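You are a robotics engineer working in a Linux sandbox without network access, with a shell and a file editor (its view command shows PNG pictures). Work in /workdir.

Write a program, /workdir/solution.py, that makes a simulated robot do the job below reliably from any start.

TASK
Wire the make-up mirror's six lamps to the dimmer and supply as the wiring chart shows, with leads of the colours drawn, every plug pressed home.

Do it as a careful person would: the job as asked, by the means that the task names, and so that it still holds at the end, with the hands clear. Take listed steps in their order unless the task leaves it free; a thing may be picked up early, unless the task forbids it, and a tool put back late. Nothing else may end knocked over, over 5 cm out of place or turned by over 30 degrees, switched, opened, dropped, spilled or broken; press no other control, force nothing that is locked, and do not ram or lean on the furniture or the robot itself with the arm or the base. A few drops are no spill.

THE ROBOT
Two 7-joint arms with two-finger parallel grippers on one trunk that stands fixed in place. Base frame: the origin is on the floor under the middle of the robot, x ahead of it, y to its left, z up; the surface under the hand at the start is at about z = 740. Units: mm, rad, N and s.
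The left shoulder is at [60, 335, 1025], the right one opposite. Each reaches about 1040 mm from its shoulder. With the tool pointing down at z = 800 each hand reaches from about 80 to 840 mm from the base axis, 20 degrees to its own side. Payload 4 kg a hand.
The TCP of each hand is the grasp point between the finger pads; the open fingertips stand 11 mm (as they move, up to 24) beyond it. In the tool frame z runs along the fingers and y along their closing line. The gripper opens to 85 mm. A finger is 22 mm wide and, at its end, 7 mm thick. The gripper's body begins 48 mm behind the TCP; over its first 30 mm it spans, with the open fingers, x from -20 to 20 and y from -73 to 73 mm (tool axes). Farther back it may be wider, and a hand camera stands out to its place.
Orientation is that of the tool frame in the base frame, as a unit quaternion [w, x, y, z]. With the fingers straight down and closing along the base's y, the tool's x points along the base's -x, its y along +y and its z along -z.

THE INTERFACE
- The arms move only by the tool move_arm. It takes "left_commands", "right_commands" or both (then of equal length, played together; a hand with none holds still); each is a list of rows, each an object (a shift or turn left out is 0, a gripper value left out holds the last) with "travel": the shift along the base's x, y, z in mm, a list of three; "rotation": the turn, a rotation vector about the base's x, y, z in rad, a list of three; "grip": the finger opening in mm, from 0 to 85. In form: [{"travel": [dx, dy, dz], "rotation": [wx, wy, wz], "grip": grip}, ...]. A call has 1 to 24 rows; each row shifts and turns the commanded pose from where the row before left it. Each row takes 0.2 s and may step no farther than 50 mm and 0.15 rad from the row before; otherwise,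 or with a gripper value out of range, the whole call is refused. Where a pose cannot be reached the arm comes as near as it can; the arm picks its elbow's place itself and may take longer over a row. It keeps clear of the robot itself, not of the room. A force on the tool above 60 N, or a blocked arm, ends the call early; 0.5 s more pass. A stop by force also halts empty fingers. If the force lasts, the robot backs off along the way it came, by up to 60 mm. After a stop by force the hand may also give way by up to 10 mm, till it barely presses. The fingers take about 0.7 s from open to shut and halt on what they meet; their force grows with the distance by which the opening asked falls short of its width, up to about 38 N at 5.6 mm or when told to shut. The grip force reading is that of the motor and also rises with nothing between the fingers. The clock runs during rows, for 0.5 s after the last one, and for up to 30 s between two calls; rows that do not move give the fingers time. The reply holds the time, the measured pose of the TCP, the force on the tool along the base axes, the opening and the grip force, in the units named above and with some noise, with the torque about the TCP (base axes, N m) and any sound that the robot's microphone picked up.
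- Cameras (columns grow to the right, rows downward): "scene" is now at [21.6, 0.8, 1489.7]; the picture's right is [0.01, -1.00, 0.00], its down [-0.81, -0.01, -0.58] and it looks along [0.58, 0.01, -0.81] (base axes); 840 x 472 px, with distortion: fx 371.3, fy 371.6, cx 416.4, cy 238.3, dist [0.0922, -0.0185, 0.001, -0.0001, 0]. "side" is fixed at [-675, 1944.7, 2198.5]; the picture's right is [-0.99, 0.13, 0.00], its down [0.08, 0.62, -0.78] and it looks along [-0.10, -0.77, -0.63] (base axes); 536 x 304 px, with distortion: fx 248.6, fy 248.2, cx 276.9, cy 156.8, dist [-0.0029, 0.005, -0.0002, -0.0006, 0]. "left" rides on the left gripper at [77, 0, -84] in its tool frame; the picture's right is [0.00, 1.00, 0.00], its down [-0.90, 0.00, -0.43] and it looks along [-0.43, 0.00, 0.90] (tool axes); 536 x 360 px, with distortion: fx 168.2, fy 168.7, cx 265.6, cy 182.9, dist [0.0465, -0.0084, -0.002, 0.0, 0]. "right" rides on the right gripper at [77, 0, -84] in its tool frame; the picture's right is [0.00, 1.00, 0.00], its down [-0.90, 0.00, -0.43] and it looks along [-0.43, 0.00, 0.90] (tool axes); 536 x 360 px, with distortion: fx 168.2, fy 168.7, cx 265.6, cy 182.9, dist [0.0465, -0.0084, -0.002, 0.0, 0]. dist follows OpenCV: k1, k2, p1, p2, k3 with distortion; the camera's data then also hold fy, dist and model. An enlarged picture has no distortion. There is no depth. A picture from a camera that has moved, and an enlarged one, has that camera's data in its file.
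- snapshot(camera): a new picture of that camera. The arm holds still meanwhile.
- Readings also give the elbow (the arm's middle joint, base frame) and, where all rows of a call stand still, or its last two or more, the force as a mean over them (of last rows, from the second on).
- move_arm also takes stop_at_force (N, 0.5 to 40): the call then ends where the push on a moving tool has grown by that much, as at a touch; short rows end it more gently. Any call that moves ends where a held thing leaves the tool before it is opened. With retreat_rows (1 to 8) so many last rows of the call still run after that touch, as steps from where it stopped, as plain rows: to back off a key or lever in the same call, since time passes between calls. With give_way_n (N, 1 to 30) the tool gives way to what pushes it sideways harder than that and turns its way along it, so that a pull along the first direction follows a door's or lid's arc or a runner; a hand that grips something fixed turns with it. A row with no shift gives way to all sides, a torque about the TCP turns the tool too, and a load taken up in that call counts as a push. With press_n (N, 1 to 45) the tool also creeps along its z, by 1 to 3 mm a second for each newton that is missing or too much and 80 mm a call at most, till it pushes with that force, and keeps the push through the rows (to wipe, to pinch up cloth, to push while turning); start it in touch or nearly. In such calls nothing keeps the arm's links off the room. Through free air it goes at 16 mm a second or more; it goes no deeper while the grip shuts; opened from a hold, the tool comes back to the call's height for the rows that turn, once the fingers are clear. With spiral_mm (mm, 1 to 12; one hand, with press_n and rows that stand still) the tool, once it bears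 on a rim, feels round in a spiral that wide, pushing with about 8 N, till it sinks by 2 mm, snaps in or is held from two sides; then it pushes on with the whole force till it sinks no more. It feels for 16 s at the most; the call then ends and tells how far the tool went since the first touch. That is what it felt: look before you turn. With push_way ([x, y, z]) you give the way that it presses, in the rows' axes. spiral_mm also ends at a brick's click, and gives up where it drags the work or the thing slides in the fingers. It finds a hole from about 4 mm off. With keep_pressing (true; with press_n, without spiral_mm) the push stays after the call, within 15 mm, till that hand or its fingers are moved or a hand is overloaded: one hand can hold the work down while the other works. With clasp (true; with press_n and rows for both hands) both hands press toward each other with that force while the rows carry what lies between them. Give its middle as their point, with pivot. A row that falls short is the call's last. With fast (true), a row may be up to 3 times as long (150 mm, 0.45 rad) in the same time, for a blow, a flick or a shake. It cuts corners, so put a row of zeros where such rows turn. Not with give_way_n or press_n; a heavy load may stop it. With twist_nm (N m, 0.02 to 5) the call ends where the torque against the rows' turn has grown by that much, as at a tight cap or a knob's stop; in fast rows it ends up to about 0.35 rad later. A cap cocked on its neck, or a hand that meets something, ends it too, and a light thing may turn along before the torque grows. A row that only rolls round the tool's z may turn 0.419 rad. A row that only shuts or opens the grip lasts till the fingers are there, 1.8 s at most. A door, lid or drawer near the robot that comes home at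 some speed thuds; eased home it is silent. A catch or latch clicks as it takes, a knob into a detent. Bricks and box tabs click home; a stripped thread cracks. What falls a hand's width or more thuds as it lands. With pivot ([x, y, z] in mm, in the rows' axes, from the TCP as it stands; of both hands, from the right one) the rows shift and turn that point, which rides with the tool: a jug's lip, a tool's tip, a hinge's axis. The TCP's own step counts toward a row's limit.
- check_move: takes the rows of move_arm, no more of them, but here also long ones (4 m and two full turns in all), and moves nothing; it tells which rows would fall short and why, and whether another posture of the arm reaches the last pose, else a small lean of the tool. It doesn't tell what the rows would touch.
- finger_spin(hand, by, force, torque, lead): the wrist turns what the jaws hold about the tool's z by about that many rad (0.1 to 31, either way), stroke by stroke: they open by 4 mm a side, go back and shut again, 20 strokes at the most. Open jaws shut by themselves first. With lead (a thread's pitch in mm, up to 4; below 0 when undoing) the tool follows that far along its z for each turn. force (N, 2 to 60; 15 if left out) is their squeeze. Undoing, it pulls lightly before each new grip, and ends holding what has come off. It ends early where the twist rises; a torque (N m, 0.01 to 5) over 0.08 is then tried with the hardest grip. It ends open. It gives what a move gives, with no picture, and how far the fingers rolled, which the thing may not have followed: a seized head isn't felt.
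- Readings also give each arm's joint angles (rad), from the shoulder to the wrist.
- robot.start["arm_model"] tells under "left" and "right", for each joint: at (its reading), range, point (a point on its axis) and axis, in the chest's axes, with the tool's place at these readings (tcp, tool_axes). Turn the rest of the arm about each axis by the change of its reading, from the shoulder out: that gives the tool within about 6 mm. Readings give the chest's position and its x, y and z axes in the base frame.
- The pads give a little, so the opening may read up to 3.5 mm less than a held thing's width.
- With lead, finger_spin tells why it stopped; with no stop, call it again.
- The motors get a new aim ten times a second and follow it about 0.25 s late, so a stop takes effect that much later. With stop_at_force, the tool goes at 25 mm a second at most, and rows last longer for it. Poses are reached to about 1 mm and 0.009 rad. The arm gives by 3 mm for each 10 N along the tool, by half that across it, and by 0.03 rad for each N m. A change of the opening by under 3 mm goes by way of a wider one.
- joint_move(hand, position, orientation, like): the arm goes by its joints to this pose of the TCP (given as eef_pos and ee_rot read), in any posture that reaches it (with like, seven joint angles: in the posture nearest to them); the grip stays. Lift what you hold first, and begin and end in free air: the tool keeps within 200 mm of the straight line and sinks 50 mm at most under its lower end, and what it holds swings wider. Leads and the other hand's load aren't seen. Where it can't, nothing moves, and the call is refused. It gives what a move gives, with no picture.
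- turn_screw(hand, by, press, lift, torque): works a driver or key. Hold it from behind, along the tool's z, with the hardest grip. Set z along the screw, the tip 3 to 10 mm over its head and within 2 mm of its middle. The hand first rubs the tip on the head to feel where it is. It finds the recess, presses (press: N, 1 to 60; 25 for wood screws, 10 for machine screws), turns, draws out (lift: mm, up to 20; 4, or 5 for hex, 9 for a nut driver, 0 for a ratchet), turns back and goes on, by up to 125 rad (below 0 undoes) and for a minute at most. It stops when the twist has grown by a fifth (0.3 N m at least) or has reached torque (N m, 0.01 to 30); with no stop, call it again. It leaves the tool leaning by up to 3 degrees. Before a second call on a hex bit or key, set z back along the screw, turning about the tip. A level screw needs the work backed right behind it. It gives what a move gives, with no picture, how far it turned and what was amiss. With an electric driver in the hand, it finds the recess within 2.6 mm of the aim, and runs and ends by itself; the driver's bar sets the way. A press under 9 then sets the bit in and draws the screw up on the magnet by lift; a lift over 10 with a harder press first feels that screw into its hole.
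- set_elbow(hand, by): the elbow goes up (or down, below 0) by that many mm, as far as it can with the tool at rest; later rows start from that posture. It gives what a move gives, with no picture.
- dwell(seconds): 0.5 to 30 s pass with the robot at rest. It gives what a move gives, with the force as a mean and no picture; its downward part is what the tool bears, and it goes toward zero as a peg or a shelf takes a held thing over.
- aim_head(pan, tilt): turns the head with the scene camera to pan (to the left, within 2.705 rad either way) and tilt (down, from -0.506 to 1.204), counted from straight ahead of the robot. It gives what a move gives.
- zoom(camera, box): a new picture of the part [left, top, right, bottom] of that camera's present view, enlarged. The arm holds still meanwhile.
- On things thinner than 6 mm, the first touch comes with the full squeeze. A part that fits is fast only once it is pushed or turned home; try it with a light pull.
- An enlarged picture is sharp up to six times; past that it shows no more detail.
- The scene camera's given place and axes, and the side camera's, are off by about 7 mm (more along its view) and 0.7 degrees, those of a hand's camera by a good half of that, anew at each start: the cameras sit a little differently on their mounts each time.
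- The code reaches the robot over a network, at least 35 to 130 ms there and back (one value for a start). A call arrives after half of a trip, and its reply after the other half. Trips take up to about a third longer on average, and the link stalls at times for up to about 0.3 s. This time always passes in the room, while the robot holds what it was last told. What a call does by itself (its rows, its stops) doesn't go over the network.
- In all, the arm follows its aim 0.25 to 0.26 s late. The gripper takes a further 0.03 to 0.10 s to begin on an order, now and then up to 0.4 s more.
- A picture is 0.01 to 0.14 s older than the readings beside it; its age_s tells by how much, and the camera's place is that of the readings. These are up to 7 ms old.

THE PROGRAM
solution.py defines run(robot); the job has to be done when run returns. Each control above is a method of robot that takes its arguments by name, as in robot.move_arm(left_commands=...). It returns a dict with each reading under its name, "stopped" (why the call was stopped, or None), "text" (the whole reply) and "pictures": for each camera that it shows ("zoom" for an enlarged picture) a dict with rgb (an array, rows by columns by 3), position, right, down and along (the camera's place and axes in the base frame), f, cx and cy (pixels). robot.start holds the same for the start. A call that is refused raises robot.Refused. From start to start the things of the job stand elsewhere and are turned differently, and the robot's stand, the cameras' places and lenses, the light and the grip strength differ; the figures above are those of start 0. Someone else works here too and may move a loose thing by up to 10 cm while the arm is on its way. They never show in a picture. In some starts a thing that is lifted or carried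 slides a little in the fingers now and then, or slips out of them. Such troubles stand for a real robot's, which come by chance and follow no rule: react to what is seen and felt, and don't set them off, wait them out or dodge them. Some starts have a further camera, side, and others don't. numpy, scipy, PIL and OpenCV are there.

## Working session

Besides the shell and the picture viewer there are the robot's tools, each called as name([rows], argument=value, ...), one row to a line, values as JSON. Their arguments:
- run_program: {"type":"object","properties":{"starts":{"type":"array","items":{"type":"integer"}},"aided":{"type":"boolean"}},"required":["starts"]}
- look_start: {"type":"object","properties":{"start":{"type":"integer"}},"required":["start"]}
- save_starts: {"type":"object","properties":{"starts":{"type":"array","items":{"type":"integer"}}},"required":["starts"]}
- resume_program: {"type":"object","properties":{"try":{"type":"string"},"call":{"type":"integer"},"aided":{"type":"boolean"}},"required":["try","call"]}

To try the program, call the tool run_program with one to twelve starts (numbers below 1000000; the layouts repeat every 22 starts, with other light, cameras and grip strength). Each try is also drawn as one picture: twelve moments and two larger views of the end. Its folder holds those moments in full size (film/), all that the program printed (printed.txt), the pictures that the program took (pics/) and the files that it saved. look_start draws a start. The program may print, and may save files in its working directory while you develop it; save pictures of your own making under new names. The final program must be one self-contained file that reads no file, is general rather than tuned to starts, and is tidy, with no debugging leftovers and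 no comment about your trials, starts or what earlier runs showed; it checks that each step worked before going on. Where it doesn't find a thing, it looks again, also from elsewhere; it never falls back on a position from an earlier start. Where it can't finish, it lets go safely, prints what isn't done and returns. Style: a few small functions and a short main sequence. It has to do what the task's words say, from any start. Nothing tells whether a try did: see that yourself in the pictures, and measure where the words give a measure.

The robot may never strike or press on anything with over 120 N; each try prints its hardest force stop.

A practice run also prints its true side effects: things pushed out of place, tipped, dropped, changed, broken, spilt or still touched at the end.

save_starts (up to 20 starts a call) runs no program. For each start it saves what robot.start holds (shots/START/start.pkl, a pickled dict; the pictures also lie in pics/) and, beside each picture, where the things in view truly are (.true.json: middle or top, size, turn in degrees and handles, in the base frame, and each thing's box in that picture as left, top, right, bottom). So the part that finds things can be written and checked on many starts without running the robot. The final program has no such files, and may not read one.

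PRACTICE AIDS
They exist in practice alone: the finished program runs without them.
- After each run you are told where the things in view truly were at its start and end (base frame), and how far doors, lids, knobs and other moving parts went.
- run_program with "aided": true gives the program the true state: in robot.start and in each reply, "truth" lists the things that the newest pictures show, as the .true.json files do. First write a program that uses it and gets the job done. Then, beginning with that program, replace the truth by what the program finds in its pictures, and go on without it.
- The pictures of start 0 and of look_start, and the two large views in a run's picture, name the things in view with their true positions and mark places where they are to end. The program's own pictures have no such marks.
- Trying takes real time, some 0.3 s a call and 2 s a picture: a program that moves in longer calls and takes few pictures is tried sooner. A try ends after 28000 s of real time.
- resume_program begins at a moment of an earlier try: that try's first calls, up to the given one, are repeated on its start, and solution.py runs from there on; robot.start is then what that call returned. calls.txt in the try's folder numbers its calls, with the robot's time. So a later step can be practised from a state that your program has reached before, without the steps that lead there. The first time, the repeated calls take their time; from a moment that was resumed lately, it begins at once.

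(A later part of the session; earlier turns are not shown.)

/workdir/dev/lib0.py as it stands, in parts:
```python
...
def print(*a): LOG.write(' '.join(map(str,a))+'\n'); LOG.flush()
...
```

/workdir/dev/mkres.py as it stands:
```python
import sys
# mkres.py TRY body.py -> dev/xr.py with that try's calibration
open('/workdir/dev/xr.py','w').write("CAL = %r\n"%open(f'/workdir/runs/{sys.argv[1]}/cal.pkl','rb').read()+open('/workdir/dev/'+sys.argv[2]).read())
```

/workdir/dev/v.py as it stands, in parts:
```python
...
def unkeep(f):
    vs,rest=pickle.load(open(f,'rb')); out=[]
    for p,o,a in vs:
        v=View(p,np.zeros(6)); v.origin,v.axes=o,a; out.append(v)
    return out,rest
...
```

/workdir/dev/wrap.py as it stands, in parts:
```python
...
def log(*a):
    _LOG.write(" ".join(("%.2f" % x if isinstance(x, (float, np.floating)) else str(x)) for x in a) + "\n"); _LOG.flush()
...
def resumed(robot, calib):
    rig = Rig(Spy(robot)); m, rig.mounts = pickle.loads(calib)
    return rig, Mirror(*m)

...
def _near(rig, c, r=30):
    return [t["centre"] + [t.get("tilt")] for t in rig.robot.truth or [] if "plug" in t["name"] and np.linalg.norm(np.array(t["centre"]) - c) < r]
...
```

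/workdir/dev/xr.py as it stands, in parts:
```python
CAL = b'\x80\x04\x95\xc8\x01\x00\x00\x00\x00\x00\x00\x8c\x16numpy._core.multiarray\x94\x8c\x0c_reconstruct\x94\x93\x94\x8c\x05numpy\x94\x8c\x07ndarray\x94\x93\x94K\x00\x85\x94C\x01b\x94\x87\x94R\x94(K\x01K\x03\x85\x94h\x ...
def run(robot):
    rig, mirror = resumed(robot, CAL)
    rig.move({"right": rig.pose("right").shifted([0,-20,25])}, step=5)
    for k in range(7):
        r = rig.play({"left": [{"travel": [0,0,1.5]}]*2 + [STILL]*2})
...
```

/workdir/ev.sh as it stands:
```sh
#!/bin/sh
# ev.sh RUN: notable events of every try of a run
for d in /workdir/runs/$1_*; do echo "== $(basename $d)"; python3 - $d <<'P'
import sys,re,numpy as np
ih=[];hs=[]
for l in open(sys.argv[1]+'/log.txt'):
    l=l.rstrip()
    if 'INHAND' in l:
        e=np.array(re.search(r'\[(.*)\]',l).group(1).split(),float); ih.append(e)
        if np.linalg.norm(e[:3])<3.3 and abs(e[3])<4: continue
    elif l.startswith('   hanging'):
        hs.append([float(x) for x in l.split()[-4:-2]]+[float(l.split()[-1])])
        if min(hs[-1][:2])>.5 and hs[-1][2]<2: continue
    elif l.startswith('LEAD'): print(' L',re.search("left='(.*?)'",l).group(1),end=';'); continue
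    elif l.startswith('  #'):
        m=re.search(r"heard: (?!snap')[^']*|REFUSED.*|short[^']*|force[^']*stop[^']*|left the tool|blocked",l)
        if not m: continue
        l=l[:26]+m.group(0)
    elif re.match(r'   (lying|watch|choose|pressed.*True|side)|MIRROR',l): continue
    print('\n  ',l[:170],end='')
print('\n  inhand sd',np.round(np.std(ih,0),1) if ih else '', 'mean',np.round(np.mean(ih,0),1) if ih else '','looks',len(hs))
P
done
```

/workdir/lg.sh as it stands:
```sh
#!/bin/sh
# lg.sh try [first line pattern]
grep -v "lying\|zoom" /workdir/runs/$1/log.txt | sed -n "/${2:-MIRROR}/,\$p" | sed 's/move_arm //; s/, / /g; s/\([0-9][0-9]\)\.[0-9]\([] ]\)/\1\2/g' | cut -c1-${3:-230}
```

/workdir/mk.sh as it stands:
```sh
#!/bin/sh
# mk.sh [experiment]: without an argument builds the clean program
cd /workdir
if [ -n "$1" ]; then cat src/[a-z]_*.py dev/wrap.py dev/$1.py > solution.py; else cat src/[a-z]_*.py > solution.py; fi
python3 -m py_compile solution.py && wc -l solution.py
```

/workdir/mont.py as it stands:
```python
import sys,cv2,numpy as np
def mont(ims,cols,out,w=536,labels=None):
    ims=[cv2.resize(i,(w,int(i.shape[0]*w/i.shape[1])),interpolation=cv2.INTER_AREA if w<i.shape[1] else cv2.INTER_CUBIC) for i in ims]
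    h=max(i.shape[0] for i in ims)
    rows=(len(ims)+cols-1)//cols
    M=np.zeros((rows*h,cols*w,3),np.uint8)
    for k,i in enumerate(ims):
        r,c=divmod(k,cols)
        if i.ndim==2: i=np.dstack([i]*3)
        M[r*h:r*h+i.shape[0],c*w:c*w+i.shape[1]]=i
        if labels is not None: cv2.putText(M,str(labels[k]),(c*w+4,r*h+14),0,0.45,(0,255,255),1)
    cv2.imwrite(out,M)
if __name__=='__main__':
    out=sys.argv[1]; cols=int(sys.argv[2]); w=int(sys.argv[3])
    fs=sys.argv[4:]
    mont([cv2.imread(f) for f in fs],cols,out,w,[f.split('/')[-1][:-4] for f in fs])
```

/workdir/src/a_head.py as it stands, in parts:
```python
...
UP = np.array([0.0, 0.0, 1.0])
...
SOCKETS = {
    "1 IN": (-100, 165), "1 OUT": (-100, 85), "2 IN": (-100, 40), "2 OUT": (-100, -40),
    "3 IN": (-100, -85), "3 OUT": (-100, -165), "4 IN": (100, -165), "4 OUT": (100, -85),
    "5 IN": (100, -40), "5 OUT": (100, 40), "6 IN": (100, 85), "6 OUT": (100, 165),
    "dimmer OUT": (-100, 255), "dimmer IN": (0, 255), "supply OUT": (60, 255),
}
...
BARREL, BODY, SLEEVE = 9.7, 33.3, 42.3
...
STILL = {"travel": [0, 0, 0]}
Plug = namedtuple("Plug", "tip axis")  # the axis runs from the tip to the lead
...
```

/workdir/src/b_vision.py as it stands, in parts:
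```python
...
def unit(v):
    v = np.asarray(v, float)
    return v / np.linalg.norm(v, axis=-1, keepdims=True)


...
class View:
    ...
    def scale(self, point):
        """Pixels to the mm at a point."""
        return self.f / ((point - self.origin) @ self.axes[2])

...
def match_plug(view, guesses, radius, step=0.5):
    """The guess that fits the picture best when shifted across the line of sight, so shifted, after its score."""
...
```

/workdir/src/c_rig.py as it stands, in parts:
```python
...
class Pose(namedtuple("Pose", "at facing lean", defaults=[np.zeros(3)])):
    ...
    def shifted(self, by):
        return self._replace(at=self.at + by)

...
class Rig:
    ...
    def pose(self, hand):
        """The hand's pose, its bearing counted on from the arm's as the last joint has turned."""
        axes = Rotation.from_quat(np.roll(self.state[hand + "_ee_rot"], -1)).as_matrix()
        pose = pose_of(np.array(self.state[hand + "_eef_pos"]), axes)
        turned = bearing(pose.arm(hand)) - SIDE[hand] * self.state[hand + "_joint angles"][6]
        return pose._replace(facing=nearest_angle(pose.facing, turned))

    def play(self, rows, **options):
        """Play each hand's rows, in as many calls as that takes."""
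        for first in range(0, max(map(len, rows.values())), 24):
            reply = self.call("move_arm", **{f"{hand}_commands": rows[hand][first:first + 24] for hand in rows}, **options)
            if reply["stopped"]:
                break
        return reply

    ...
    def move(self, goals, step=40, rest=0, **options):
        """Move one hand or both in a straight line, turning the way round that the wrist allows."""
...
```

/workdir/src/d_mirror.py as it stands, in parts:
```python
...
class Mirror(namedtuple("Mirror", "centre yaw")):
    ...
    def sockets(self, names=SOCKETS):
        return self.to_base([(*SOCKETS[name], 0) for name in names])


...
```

```bash
cd /workdir; ./lg.sh 020_start19 "# 243 " 250 | head -6; echo; ./lg.sh 020_start2 "# 254 " 250 | head -6; echo; ./lg.sh 020_start3 "# 247 " 250 | head -6; echo; ./lg.sh 020_start6 "# 238 " 250 | head -7; echo; ./lg.sh 020_start8 "" 250 | grep -B4 -A1 "left='dimmer OUT'"; ls runs/020_start2/pics | tail -3; grep -n "^25[5-9] " runs/020_start2/calls.txt; ls runs/020_start2/pics | wc -l
```

```text
  # 243 t 393.80 L [548 -86 808] F[0.2 0.6 0.6] w23 q[0.6 0.9 0.4 1.6 -1.4 0.9 -1.0] ey135  
  # 244 t 394.70 R [748 -105 807] F[0.0 -0.1 0.5] w24 q[-0.0 1.3 -0.0 0.7 -0.8 1.3 -1.3] ey-340  
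  # 245 t 396.20 L [547 -57 842] F[-0.4 0.0 0.2] w23 q[0.6 0.9 0.4 1.6 -1.3 1.0 -1.0] ey158 R [749 -138 838] F[0.2 0.1 0.3] w24 q[-0.1 1.2 -0.0 0.7 -0.8 1.3 -1.3] ey-358  
  # 246 t 397.80 L [547 22 932] F[-0.9 1.1 0.5] w23 q[0.5 0.7 0.5 1.6 -1.2 1.2 -1.1] ey205 R [746 -218 919] F[0.0 -1.3 0.3] w24 q[-0.2 1.2 -0.0 0.6 -0.8 1.6 -1.3] ey-404  ['the right forearm leant on something up to 31 N' 'stops so far: 1' 'stopped i
SETBACK stopped in row 4 (right hand): the arm was blocked; the commanded pose is now the measured one
  # 247 t 401.30 L [400 465 1019] F[-0.4 0.2 0.4] w23 q[0.1 0.2 0.6 1.8 -0.1 1.2 0.5] ey329 R [420 -336 1018] F[-0.1 -0.3 0.3] w24 q[-0.1 0.2 -0.1 1.8 0.0 1.2 0.0] ey-342  ['stops so far: 1']

  # 254 t 427.20 L [549 -185 808] F[-0.4 0.5 -0.2] w24 q[0.7 1.0 0.3 1.3 -1.3 0.9 -1.2] ey102  
  # 255 t 428.20 R [748 -207 807] F[0.3 1.0 -1.3] w24 q[-0.1 1.3 0.1 0.6 -0.9 1.5 -1.2] ey-389  
  # 256 t 429.60 L [550 -155 841] F[-0.4 -0.6 -0.2] w24 q[0.7 0.9 0.3 1.4 -1.3 0.9 -1.2] ey123 R [750 -240 835] F[0.3 -0.5 0.5] w24 q[-0.2 1.3 0.1 0.5 -0.9 1.6 -1.2] ey-409  
  # 257 t 431.20 L [553 -78 929] F[0.1 -0.5 0.9] w24 q[0.6 0.7 0.3 1.5 -1.1 1.1 -1.3] ey175 R [727 -315 914] F[0.4 -0.2 -0.2] w24 q[-0.3 1.2 0.1 0.5 -0.9 1.7 -1.2] ey-449  ['the right forearm leant on something up to 14 N' 'stops so far: 1 the hardes
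SETBACK stopped in row 4 (right hand): the force on the tool passed its limit at 60 N (the readings are from after the stop); the commanded pose is now the measured one
  # 258 t 435.50 L [399 465 1017] F[-0.2 1.2 -0.8] w24 q[0.1 0.2 0.5 1.8 -0.1 1.2 0.5] ey330 R [419 -337 1022] F[-1.1 0.2 0.1] w24 q[-0.0 0.2 0.0 1.8 -0.0 1.2 0.0] ey-333  ['stops so far: 1 the hardest at 60 N']

  # 247 t 425.70 L [498 -134 808] F[0.2 -0.7 1.7] w24 q[0.6 0.9 0.1 1.6 -1.3 0.7 -1.0] ey153  
  # 248 t 426.70 R [698 -156 807] F[0.1 -0.3 -0.1] w24 q[-0.1 1.2 -0.0 1.0 -0.8 1.2 -1.1] ey-374  
  # 249 t 428.10 L [499 -104 842] F[-0.2 -0.8 1.1] w24 q[0.6 0.8 0.1 1.7 -1.2 0.8 -1.1] ey171 R [699 -189 837] F[-0.7 -0.1 0.3] w24 q[-0.1 1.1 -0.0 1.0 -0.8 1.3 -1.1] ey-390  
  # 250 t 429.90 L [500 -20 942] F[0.4 -0.3 -0.4] w24 q[0.5 0.6 0.2 1.7 -1.1 1.0 -1.2] ey230 R [696 -267 922] F[-0.1 0.3 0.1] w24 q[-0.3 1.1 -0.0 0.8 -0.8 1.6 -1.2] ey-429  ['the right forearm leant on something up to 41 N' 'stops so far: 1' 'stopped
SETBACK stopped in row 4 (right hand): the arm was blocked; the commanded pose is now the measured one
  # 251 t 433.40 L [399 471 1018] F[0.7 -0.8 0.4] w24 q[-0.1 0.2 0.4 1.8 -0.1 1.2 0.5] ey346 R [419 -335 1019] F[0.6 -0.5 0.1] w24 q[-0.1 0.2 -0.1 1.8 0.0 1.2 -0.0] ey-342  ['the right forearm leant on something up to 5 N' 'stops so far: 1']

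  # 238 t 395.50 R [698 -205 807] F[-0.1 -0.3 0.3] w23 q[-0.1 1.1 0.0 1.0 -0.8 1.3 -1.0] ey-392  
  # 239 t 397.00 L [498 -159 841] F[1.0 0.3 0.7] w23 q[0.7 0.8 0.2 1.6 -1.3 0.8 -1.2] ey126 R [698 -238 839] F[0.3 0.3 0.3] w23 q[-0.2 1.1 0.0 1.0 -0.8 1.4 -1.1] ey-410  
  # 240 t 398.50 L [499 -77 942] F[0.1 -0.1 -0.2] w23 q[0.6 0.6 0.3 1.6 -1.1 1.0 -1.3] ey188 R [699 -324 930] F[0.0 -0.6 -0.3] w23 q[-0.3 1.1 0.0 0.7 -0.8 1.6 -1.2] ey-449  ['the right forearm leant on something up to 20 N']
LEAD Lead(colour='white' left='dimmer OUT' right='1 IN') {'left': array([90. 39.]) 'right': array([-90.  39.])}
  # 241 t 399.50 L [498 -64 944] F[-0.4 0.3 0.3] w23 q[0.6 0.6 0.3 1.6 -1.1 1.0 -1.2] ey190 R [694 -327 929] F[-0.1 0.8 -0.4] w23 q[-0.3 1.1 0.0 0.8 -0.7 1.6 -1.1] ey-450  ['the right forearm leant on something up to 26 N' 'stops so far: 1' 'stopped 
SETBACK stopped in row 2 (right hand): the arm was blocked; the commanded pose is now the measured one
  # 242 t 403.00 L [399 469 1019] F[-0.7 0.3 0.5] w23 q[0.1 0.2 0.5 1.8 -0.1 1.2 0.5] ey333 R [420 -334 1020] F[-0.5 -0.5 -0.6] w23 q[-0.1 0.2 -0.1 1.8 0.0 1.2 -0.0] ey-339  ['stops so far: 1']

  # 243 t 415.60 L [548 -87 809] F[-0.3 0.1 -0.9] w23 q[0.5 0.9 0.1 1.5 -1.2 0.8 -1.1] ey176  
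  # 244 t 416.60 R [747 -104 808] F[0.6 -0.4 -0.5] w23 q[0.0 1.3 0.0 0.7 -0.8 1.3 -1.3] ey-331  
  # 245 t 418.00 L [548 -59 844] F[0.0 -0.8 0.5] w23 q[0.5 0.8 0.2 1.6 -1.1 0.9 -1.1] ey195 R [748 -135 840] F[0.8 -0.6 0.5] w23 q[-0.0 1.2 0.0 0.7 -0.8 1.3 -1.3] ey-348  
  # 246 t 419.60 L [550 25 944] F[0.4 -0.1 -0.7] w23 q[0.4 0.6 0.2 1.6 -1.0 1.1 -1.2] ey248 R [746 -225 933] F[-0.2 -0.4 0.6] w23 q[-0.2 1.2 0.0 0.5 -0.8 1.6 -1.3] ey-400  ['the right forearm leant on something up to 9 N']
LEAD Lead(colour='white' left='dimmer OUT' right='1 IN') {'left': array([90. 39.]) 'right': array([-90.  39.])}
  # 247 t 423.10 L [400 466 1020] F[0.0 -0.3 0.1] w23 q[-0.1 0.2 0.3 1.8 -0.1 1.2 0.4] ey343 R [420 -334 1018] F[0.5 -0.3 0.1] w23 q[-0.1 0.2 -0.1 1.8 0.0 1.2 -0.0] ey-338  ['the right forearm leant on something up to 15 N']
336_zoom.png
338_zoom.json
338_zoom.png
255:255 428.2 s move_arm
256:256 429.6 s move_arm
257:257 431.2 s move_arm
258:258 435.5 s move_arm
259:259 438.5 s joint_move
202
```

```bash
cd /workdir; grep -c "leant" runs/01[5-9]*/log.txt runs/020*/log.txt; grep -h -o "'[a-z][^']*'" runs/01[5-9]*/log.txt runs/020*/log.txt | sed 's/[-0-9.]\+/N/g' | sort | uniq -c | sort -rn | cut -c1-190 | head -30
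sed -i 's/left the tool|blocked"/left the tool|blocked|the \\w* \\w* leant[^N]*N|leant[^N]*N"/' ev.sh
cat > dev/r1.py <<'E'
def run(robot):
    rig, mirror = resumed(robot, CAL)
    rig.move({"right": rig.pose("right").shifted([0,-20,25])}, step=5)
    for k in range(3):
        r = rig.play({"left": [{"travel": [0,0,1]}]*8 + [STILL]*2}, give_way_n=1)
        log(r["left_wrist_torque"], _near(rig, mirror.sockets(["5 IN"])[0], 45))
E
python3 dev/mkres.py 017_start4 r1.py && ./mk.sh xr
```

```text
runs/015_start0/log.txt:0
runs/016_start0/log.txt:0
runs/017_start1/log.txt:0
runs/017_start13/log.txt:0
runs/017_start19/log.txt:0
runs/017_start4/log.txt:0
runs/017_start9/log.txt:0
runs/018_start19/log.txt:0
runs/019_start4/log.txt:0
runs/020_start19/log.txt:1
runs/020_start2/log.txt:1
runs/020_start3/log.txt:2
runs/020_start6/log.txt:2
runs/020_start8/log.txt:2
   1088 'camera'
   1068 'box'
    652 'scene'
    273 'left'
    268 'right'
    145 'stops so far: N'
    110 'stop_at_force'
    101 'press_n'
     94 'heard: snap'
     53 'the left tool went since the first touch: [N, N, N]'
     49 'stopped in row N (left hand): it sank and bears again, or is held from two sides; the commanded pose is now the measured one'
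     48 'the right tool went since the first touch: [N, N, N]'
     48 'stopped in row N (right hand): it sank and bears again, or is held from two sides; the commanded pose is now the measured one'
     36 'white'
     10 'stops so far: N, the hardest at N N'
      8 'the right forearm leant on something, up to N N'
      8 'supply OUT'
      8 'red'
      8 'dimmer IN'
      8 'blue'
      5 'dimmer OUT'
      3 'stopped in row N (right hand): the arm was blocked; the commanded pose is now the measured one'
      2 'left hand out of reach, approached as far as the arm can: row N (row N: joint N at its end (N is at the shoulder); short by N mm and N rad)'
      2 'heard: pop'
      1 'stopped in row N (right hand): the held thing left the tool; the commanded pose is now the measured one'
      1 'stopped in row N (right hand): the force on the tool passed its limit at N N (the readings are from after the stop); the commanded pose is now the measured one'
      1 'stopped in row N (left hand): the held thing left the tool; the commanded pose is now the measured one'
822 solution.py
```

resume_program(try="017_start4", call=82, aided=true)

```text
start 4: the program ran to its end; ended at 153 s after 10 calls; force stops 0; side effects: ml white1 a is still touched; ml white1 b is still touched; picture: runs/021_start4/film.png
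truly, at the start (base frame, mm): red link lead middle [787.0, 277.0, 743.0]; red barrel plug middle [744.0, 214.0, 745.0], turned -23.0 degrees; red barrel plug middle [786.0, 201.0, 745.0], turned 170.0 degrees; blue link lead middle [634.0, 338.0, 742.0]; blue barrel plug middle [613.0, 244.0, 745.0], turned 1.0 degrees; blue barrel plug middle [657.0, 245.0, 745.0], turned 180.0 degrees; white link lead middle [428.0, 233.0, 743.0]; white barrel plug middle [430.0, 162.0, 745.0], turned 16.0 degrees; white barrel plug middle [472.0, 177.0, 745.0], turned -154.0 degrees; white link lead middle [475.0, -397.0, 743.0]; white barrel plug middle [439.0, -336.0, 745.0], turned 17.0 degrees; white barrel plug middle [481.0, -326.0, 745.0], turned -173.0 degrees; white link lead middle [547.0, -438.0, 743.0]; white barrel plug middle [534.0, -368.0, 745.0], turned -3.0 degrees; white barrel plug middle [577.0, -373.0, 745.0], turned 168.0 degrees; white link lead middle [695.0, -469.0, 743.0]
truly, at the end (base frame, mm): red link lead middle [787.0, 277.0, 743.0]; blue link lead middle [634.0, 338.0, 742.0]; blue barrel plug middle [613.0, 244.0, 745.0], turned 1.0 degrees; blue barrel plug middle [657.0, 245.0, 745.0], turned 180.0 degrees; white link lead middle [428.0, 233.0, 743.0]; white barrel plug middle [430.0, 162.0, 745.0], turned 16.0 degrees; white barrel plug middle [472.0, 177.0, 745.0], turned -154.0 degrees; white link lead middle [764.0, -197.0, 863.0]; white barrel plug middle [747.0, -231.0, 814.0], turned -164.0 degrees; white barrel plug middle [748.0, -170.0, 786.0], turned 166.0 degrees; white link lead middle [547.0, -438.0, 743.0]; white barrel plug middle [534.0, -368.0, 745.0], turned -3.0 degrees; white barrel plug middle [577.0, -373.0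, 745.0], turned 168.0 degrees; white link lead middle [695.0, -469.0, 743.0]; white barrel plug middle [663.0, -405.0, 745.0], turned 12.0 degrees; white barrel plug middle [707.0, -399.0, 745.0], turned -177.0 degrees
```

```bash
cd /workdir && grep -v snapshot runs/021_start4/log.txt | cut -c1-320
```

```text
  # 1 dwell t 141.10  
  # 5 aim_head t 142.60  
  # 7 move_arm t 144.80 R [747.0, -241.4, 838.1] F[0.6, -0.5, 0.9] w10.3 q[-0.1, 1.2, 0.2, 0.7, -0.8, 1.4, -1.2] ey-366  
  # 8 move_arm t 147.40 L [746.0, -163.6, 808.8] F[-1.8, 1.9, -4.5] w10.8 q[0.6, 1.3, 0.3, 0.5, -0.8, 1.0, -2.1] ey123  
[0.09, 0.07, -0.01] [[748.0, -170.0, 786.0, 1]]
  # 9 move_arm t 150.00 L [746.2, -163.9, 808.9] F[-2.1, 1.6, -4.7] w10.8 q[0.6, 1.3, 0.3, 0.5, -0.8, 1.0, -2.1] ey121  
[0.09, 0.09, -0.02] [[748.0, -170.0, 786.0, 1]]
  # 10 move_arm t 152.70 L [746.6, -164.1, 808.8] F[-2.4, 2.3, -3.7] w10.8 q[0.6, 1.3, 0.3, 0.5, -0.8, 1.0, -2.1] ey121  
[0.08, 0.04, 0.03] [[748.0, -170.0, 786.0, 2]]
```

```bash
cd /workdir; grep -B1 "out of reach" runs/01[5-9]*/log.txt runs/020*/log.txt | cut -c1-420; cd dev; cat > t10.py <<'E'
from v import *
for d in sys.argv[1:]:
    f=sorted(glob.glob(f'../runs/{d}/end*.pkl'))[-1]
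    vs,r=unkeep(f); m=Mirror(*r[0]); v=vs[0]; out=[]
    for n,s in zip(SOCKETS,m.sockets()):
        g=Plug(s-BARREL*UP,UP)
        sc,p=match_plug(v,[g],4,0.25)
        sight=unit(s-v.origin); up=UP-sight*(UP@sight)
        out.append(f"{sc:.2f}/{(p.tip-g.tip)@up/(up@up):.1f}/{(p.tip-g.tip)@unit(np.cross(up,sight)):.1f}".replace('0.','.'))
    print(d,round(v.scale(m.centre),1),*out)
E
python3 t10.py 020_start6 020_start8 020_start2 020_start3 020_start19 017_start9 017_start13
```

```text
runs/017_start4/log.txt-  # 14 zoom {'camera': 'left', 'box': [48, 0, 454, 273]}
runs/017_start4/log.txt:  # 15 move_arm t 25.30 L [603.7, -145.6, 928.3] F[-0.4, 0.5, 0.0] w85.4 q[0.7, 1.3, 0.7, 0.0, -0.7, 1.8, -2.3] ey68  ['left hand out of reach, approached as far as the arm can: row 4 (row 4: joint 4 at its end (1 is at the shoulder); short by 11.0 mm and 0.14 rad)']
--
runs/017_start9/log.txt-  # 15 zoom {'camera': 'left', 'box': [46, 0, 456, 275]}
runs/017_start9/log.txt:  # 16 move_arm t 27.90 L [607.0, -144.3, 933.3] F[-0.4, 0.0, 0.5] w85.3 q[0.7, 1.2, 0.6, 0.0, -0.6, 1.8, -2.3] ey69  ['left hand out of reach, approached as far as the arm can: row 4 (row 4: joint 4 at its end (1 is at the shoulder); short by 10.0 mm and 0.122 rad)']
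020_start6 1.4 .63/-.3/.3 .62/-.8/.6 .63/-.9/-.2 .64/.4/.3 .61/-.5/.2 .66/-.8/.6 .56/-.4/-.0 .60/.0/.0 .57/-.8/.5 .58/-.4/.3 .52/-.4/.0 .08/3.7/.3 .61/.3/.5 .52/-.5/-.2 .55/.2/.5
020_start8 1.4 .51/.6/.4 .64/-.3/.3 .61/-.8/.3 .66/.4/-.0 .63/-.9/.2 .66/-.1/.5 .31/-.0/.2 .52/-.4/.2 .51/.0/.5 .56/.1/.5 .52/.1/.5 .11/.7/.1 .62/.7/.3 .40/1.4/.4 .53/.6/.6
020_start2 1.4 .18/2.9/2.2 .08/4.2/.0 .10/3.0/.2 .09/2.7/-3.3 .11/2.5/.0 .61/.3/1.1 .56/.0/.0 .58/.4/-.5 .54/.4/-.7 .61/.0/.0 .54/-.4/-.2 .09/1.0/-.1 .27/-3.2/2.8 .69/.9/-.7 .55/.6/.7
020_start3 1.4 .21/4.4/-.2 .09/1.8/.1 .08/2.3/.1 .08/1.8/.1 .09/3.2/-.0 .66/.4/1.1 .39/-.1/.2 .50/.2/-1.2 .59/.3/.3 .58/.4/.5 .61/.8/.7 .07/.4/1.7 .28/-1.4/1.7 .71/1.1/.6 .59/.3/.7
020_start19 1.4 .11/1.4/.2 .10/2.0/-.3 .12/-5.0/3.1 .08/2.1/-.1 .08/1.7/.0 .71/-.1/.5 .55/-.4/.2 .54/-.3/-.5 .57/-.7/.3 .51/-1.0/.1 .56/-.3/.0 .11/1.0/-.2 .27/-4.4/.8 .57/-.6/-1.2 .54/-.1/.6
017_start9 1.4 .66/-.4/.0 .07/3.4/.1 .09/3.3/.3 .15/1.8/-.2 .12/1.3/-.0 .62/.4/.7 .40/-.7/.9 .54/-.1/.2 .47/-.9/.7 .56/-.4/.5 .52/-.4/.7 .08/1.1/.2 .59/-.3/.3 .64/-.1/-.2 .58/.5/.5
017_start13 1.4 .63/-.7/-.7 .66/.0/.0 .63/-1.4/-.5 .09/-2.2/-4.2 .10/1.7/.2 .60/-.1/-.6 .53/-.6/-.3 .57/-.3/-.5 .55/-.3/-.8 .56/-.7/.0 .58/-.7/.0 .08/3.4/-1.3 .60/1.1/1.1 .48/-1.1/-1.6 .58/-1.1/.2
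```

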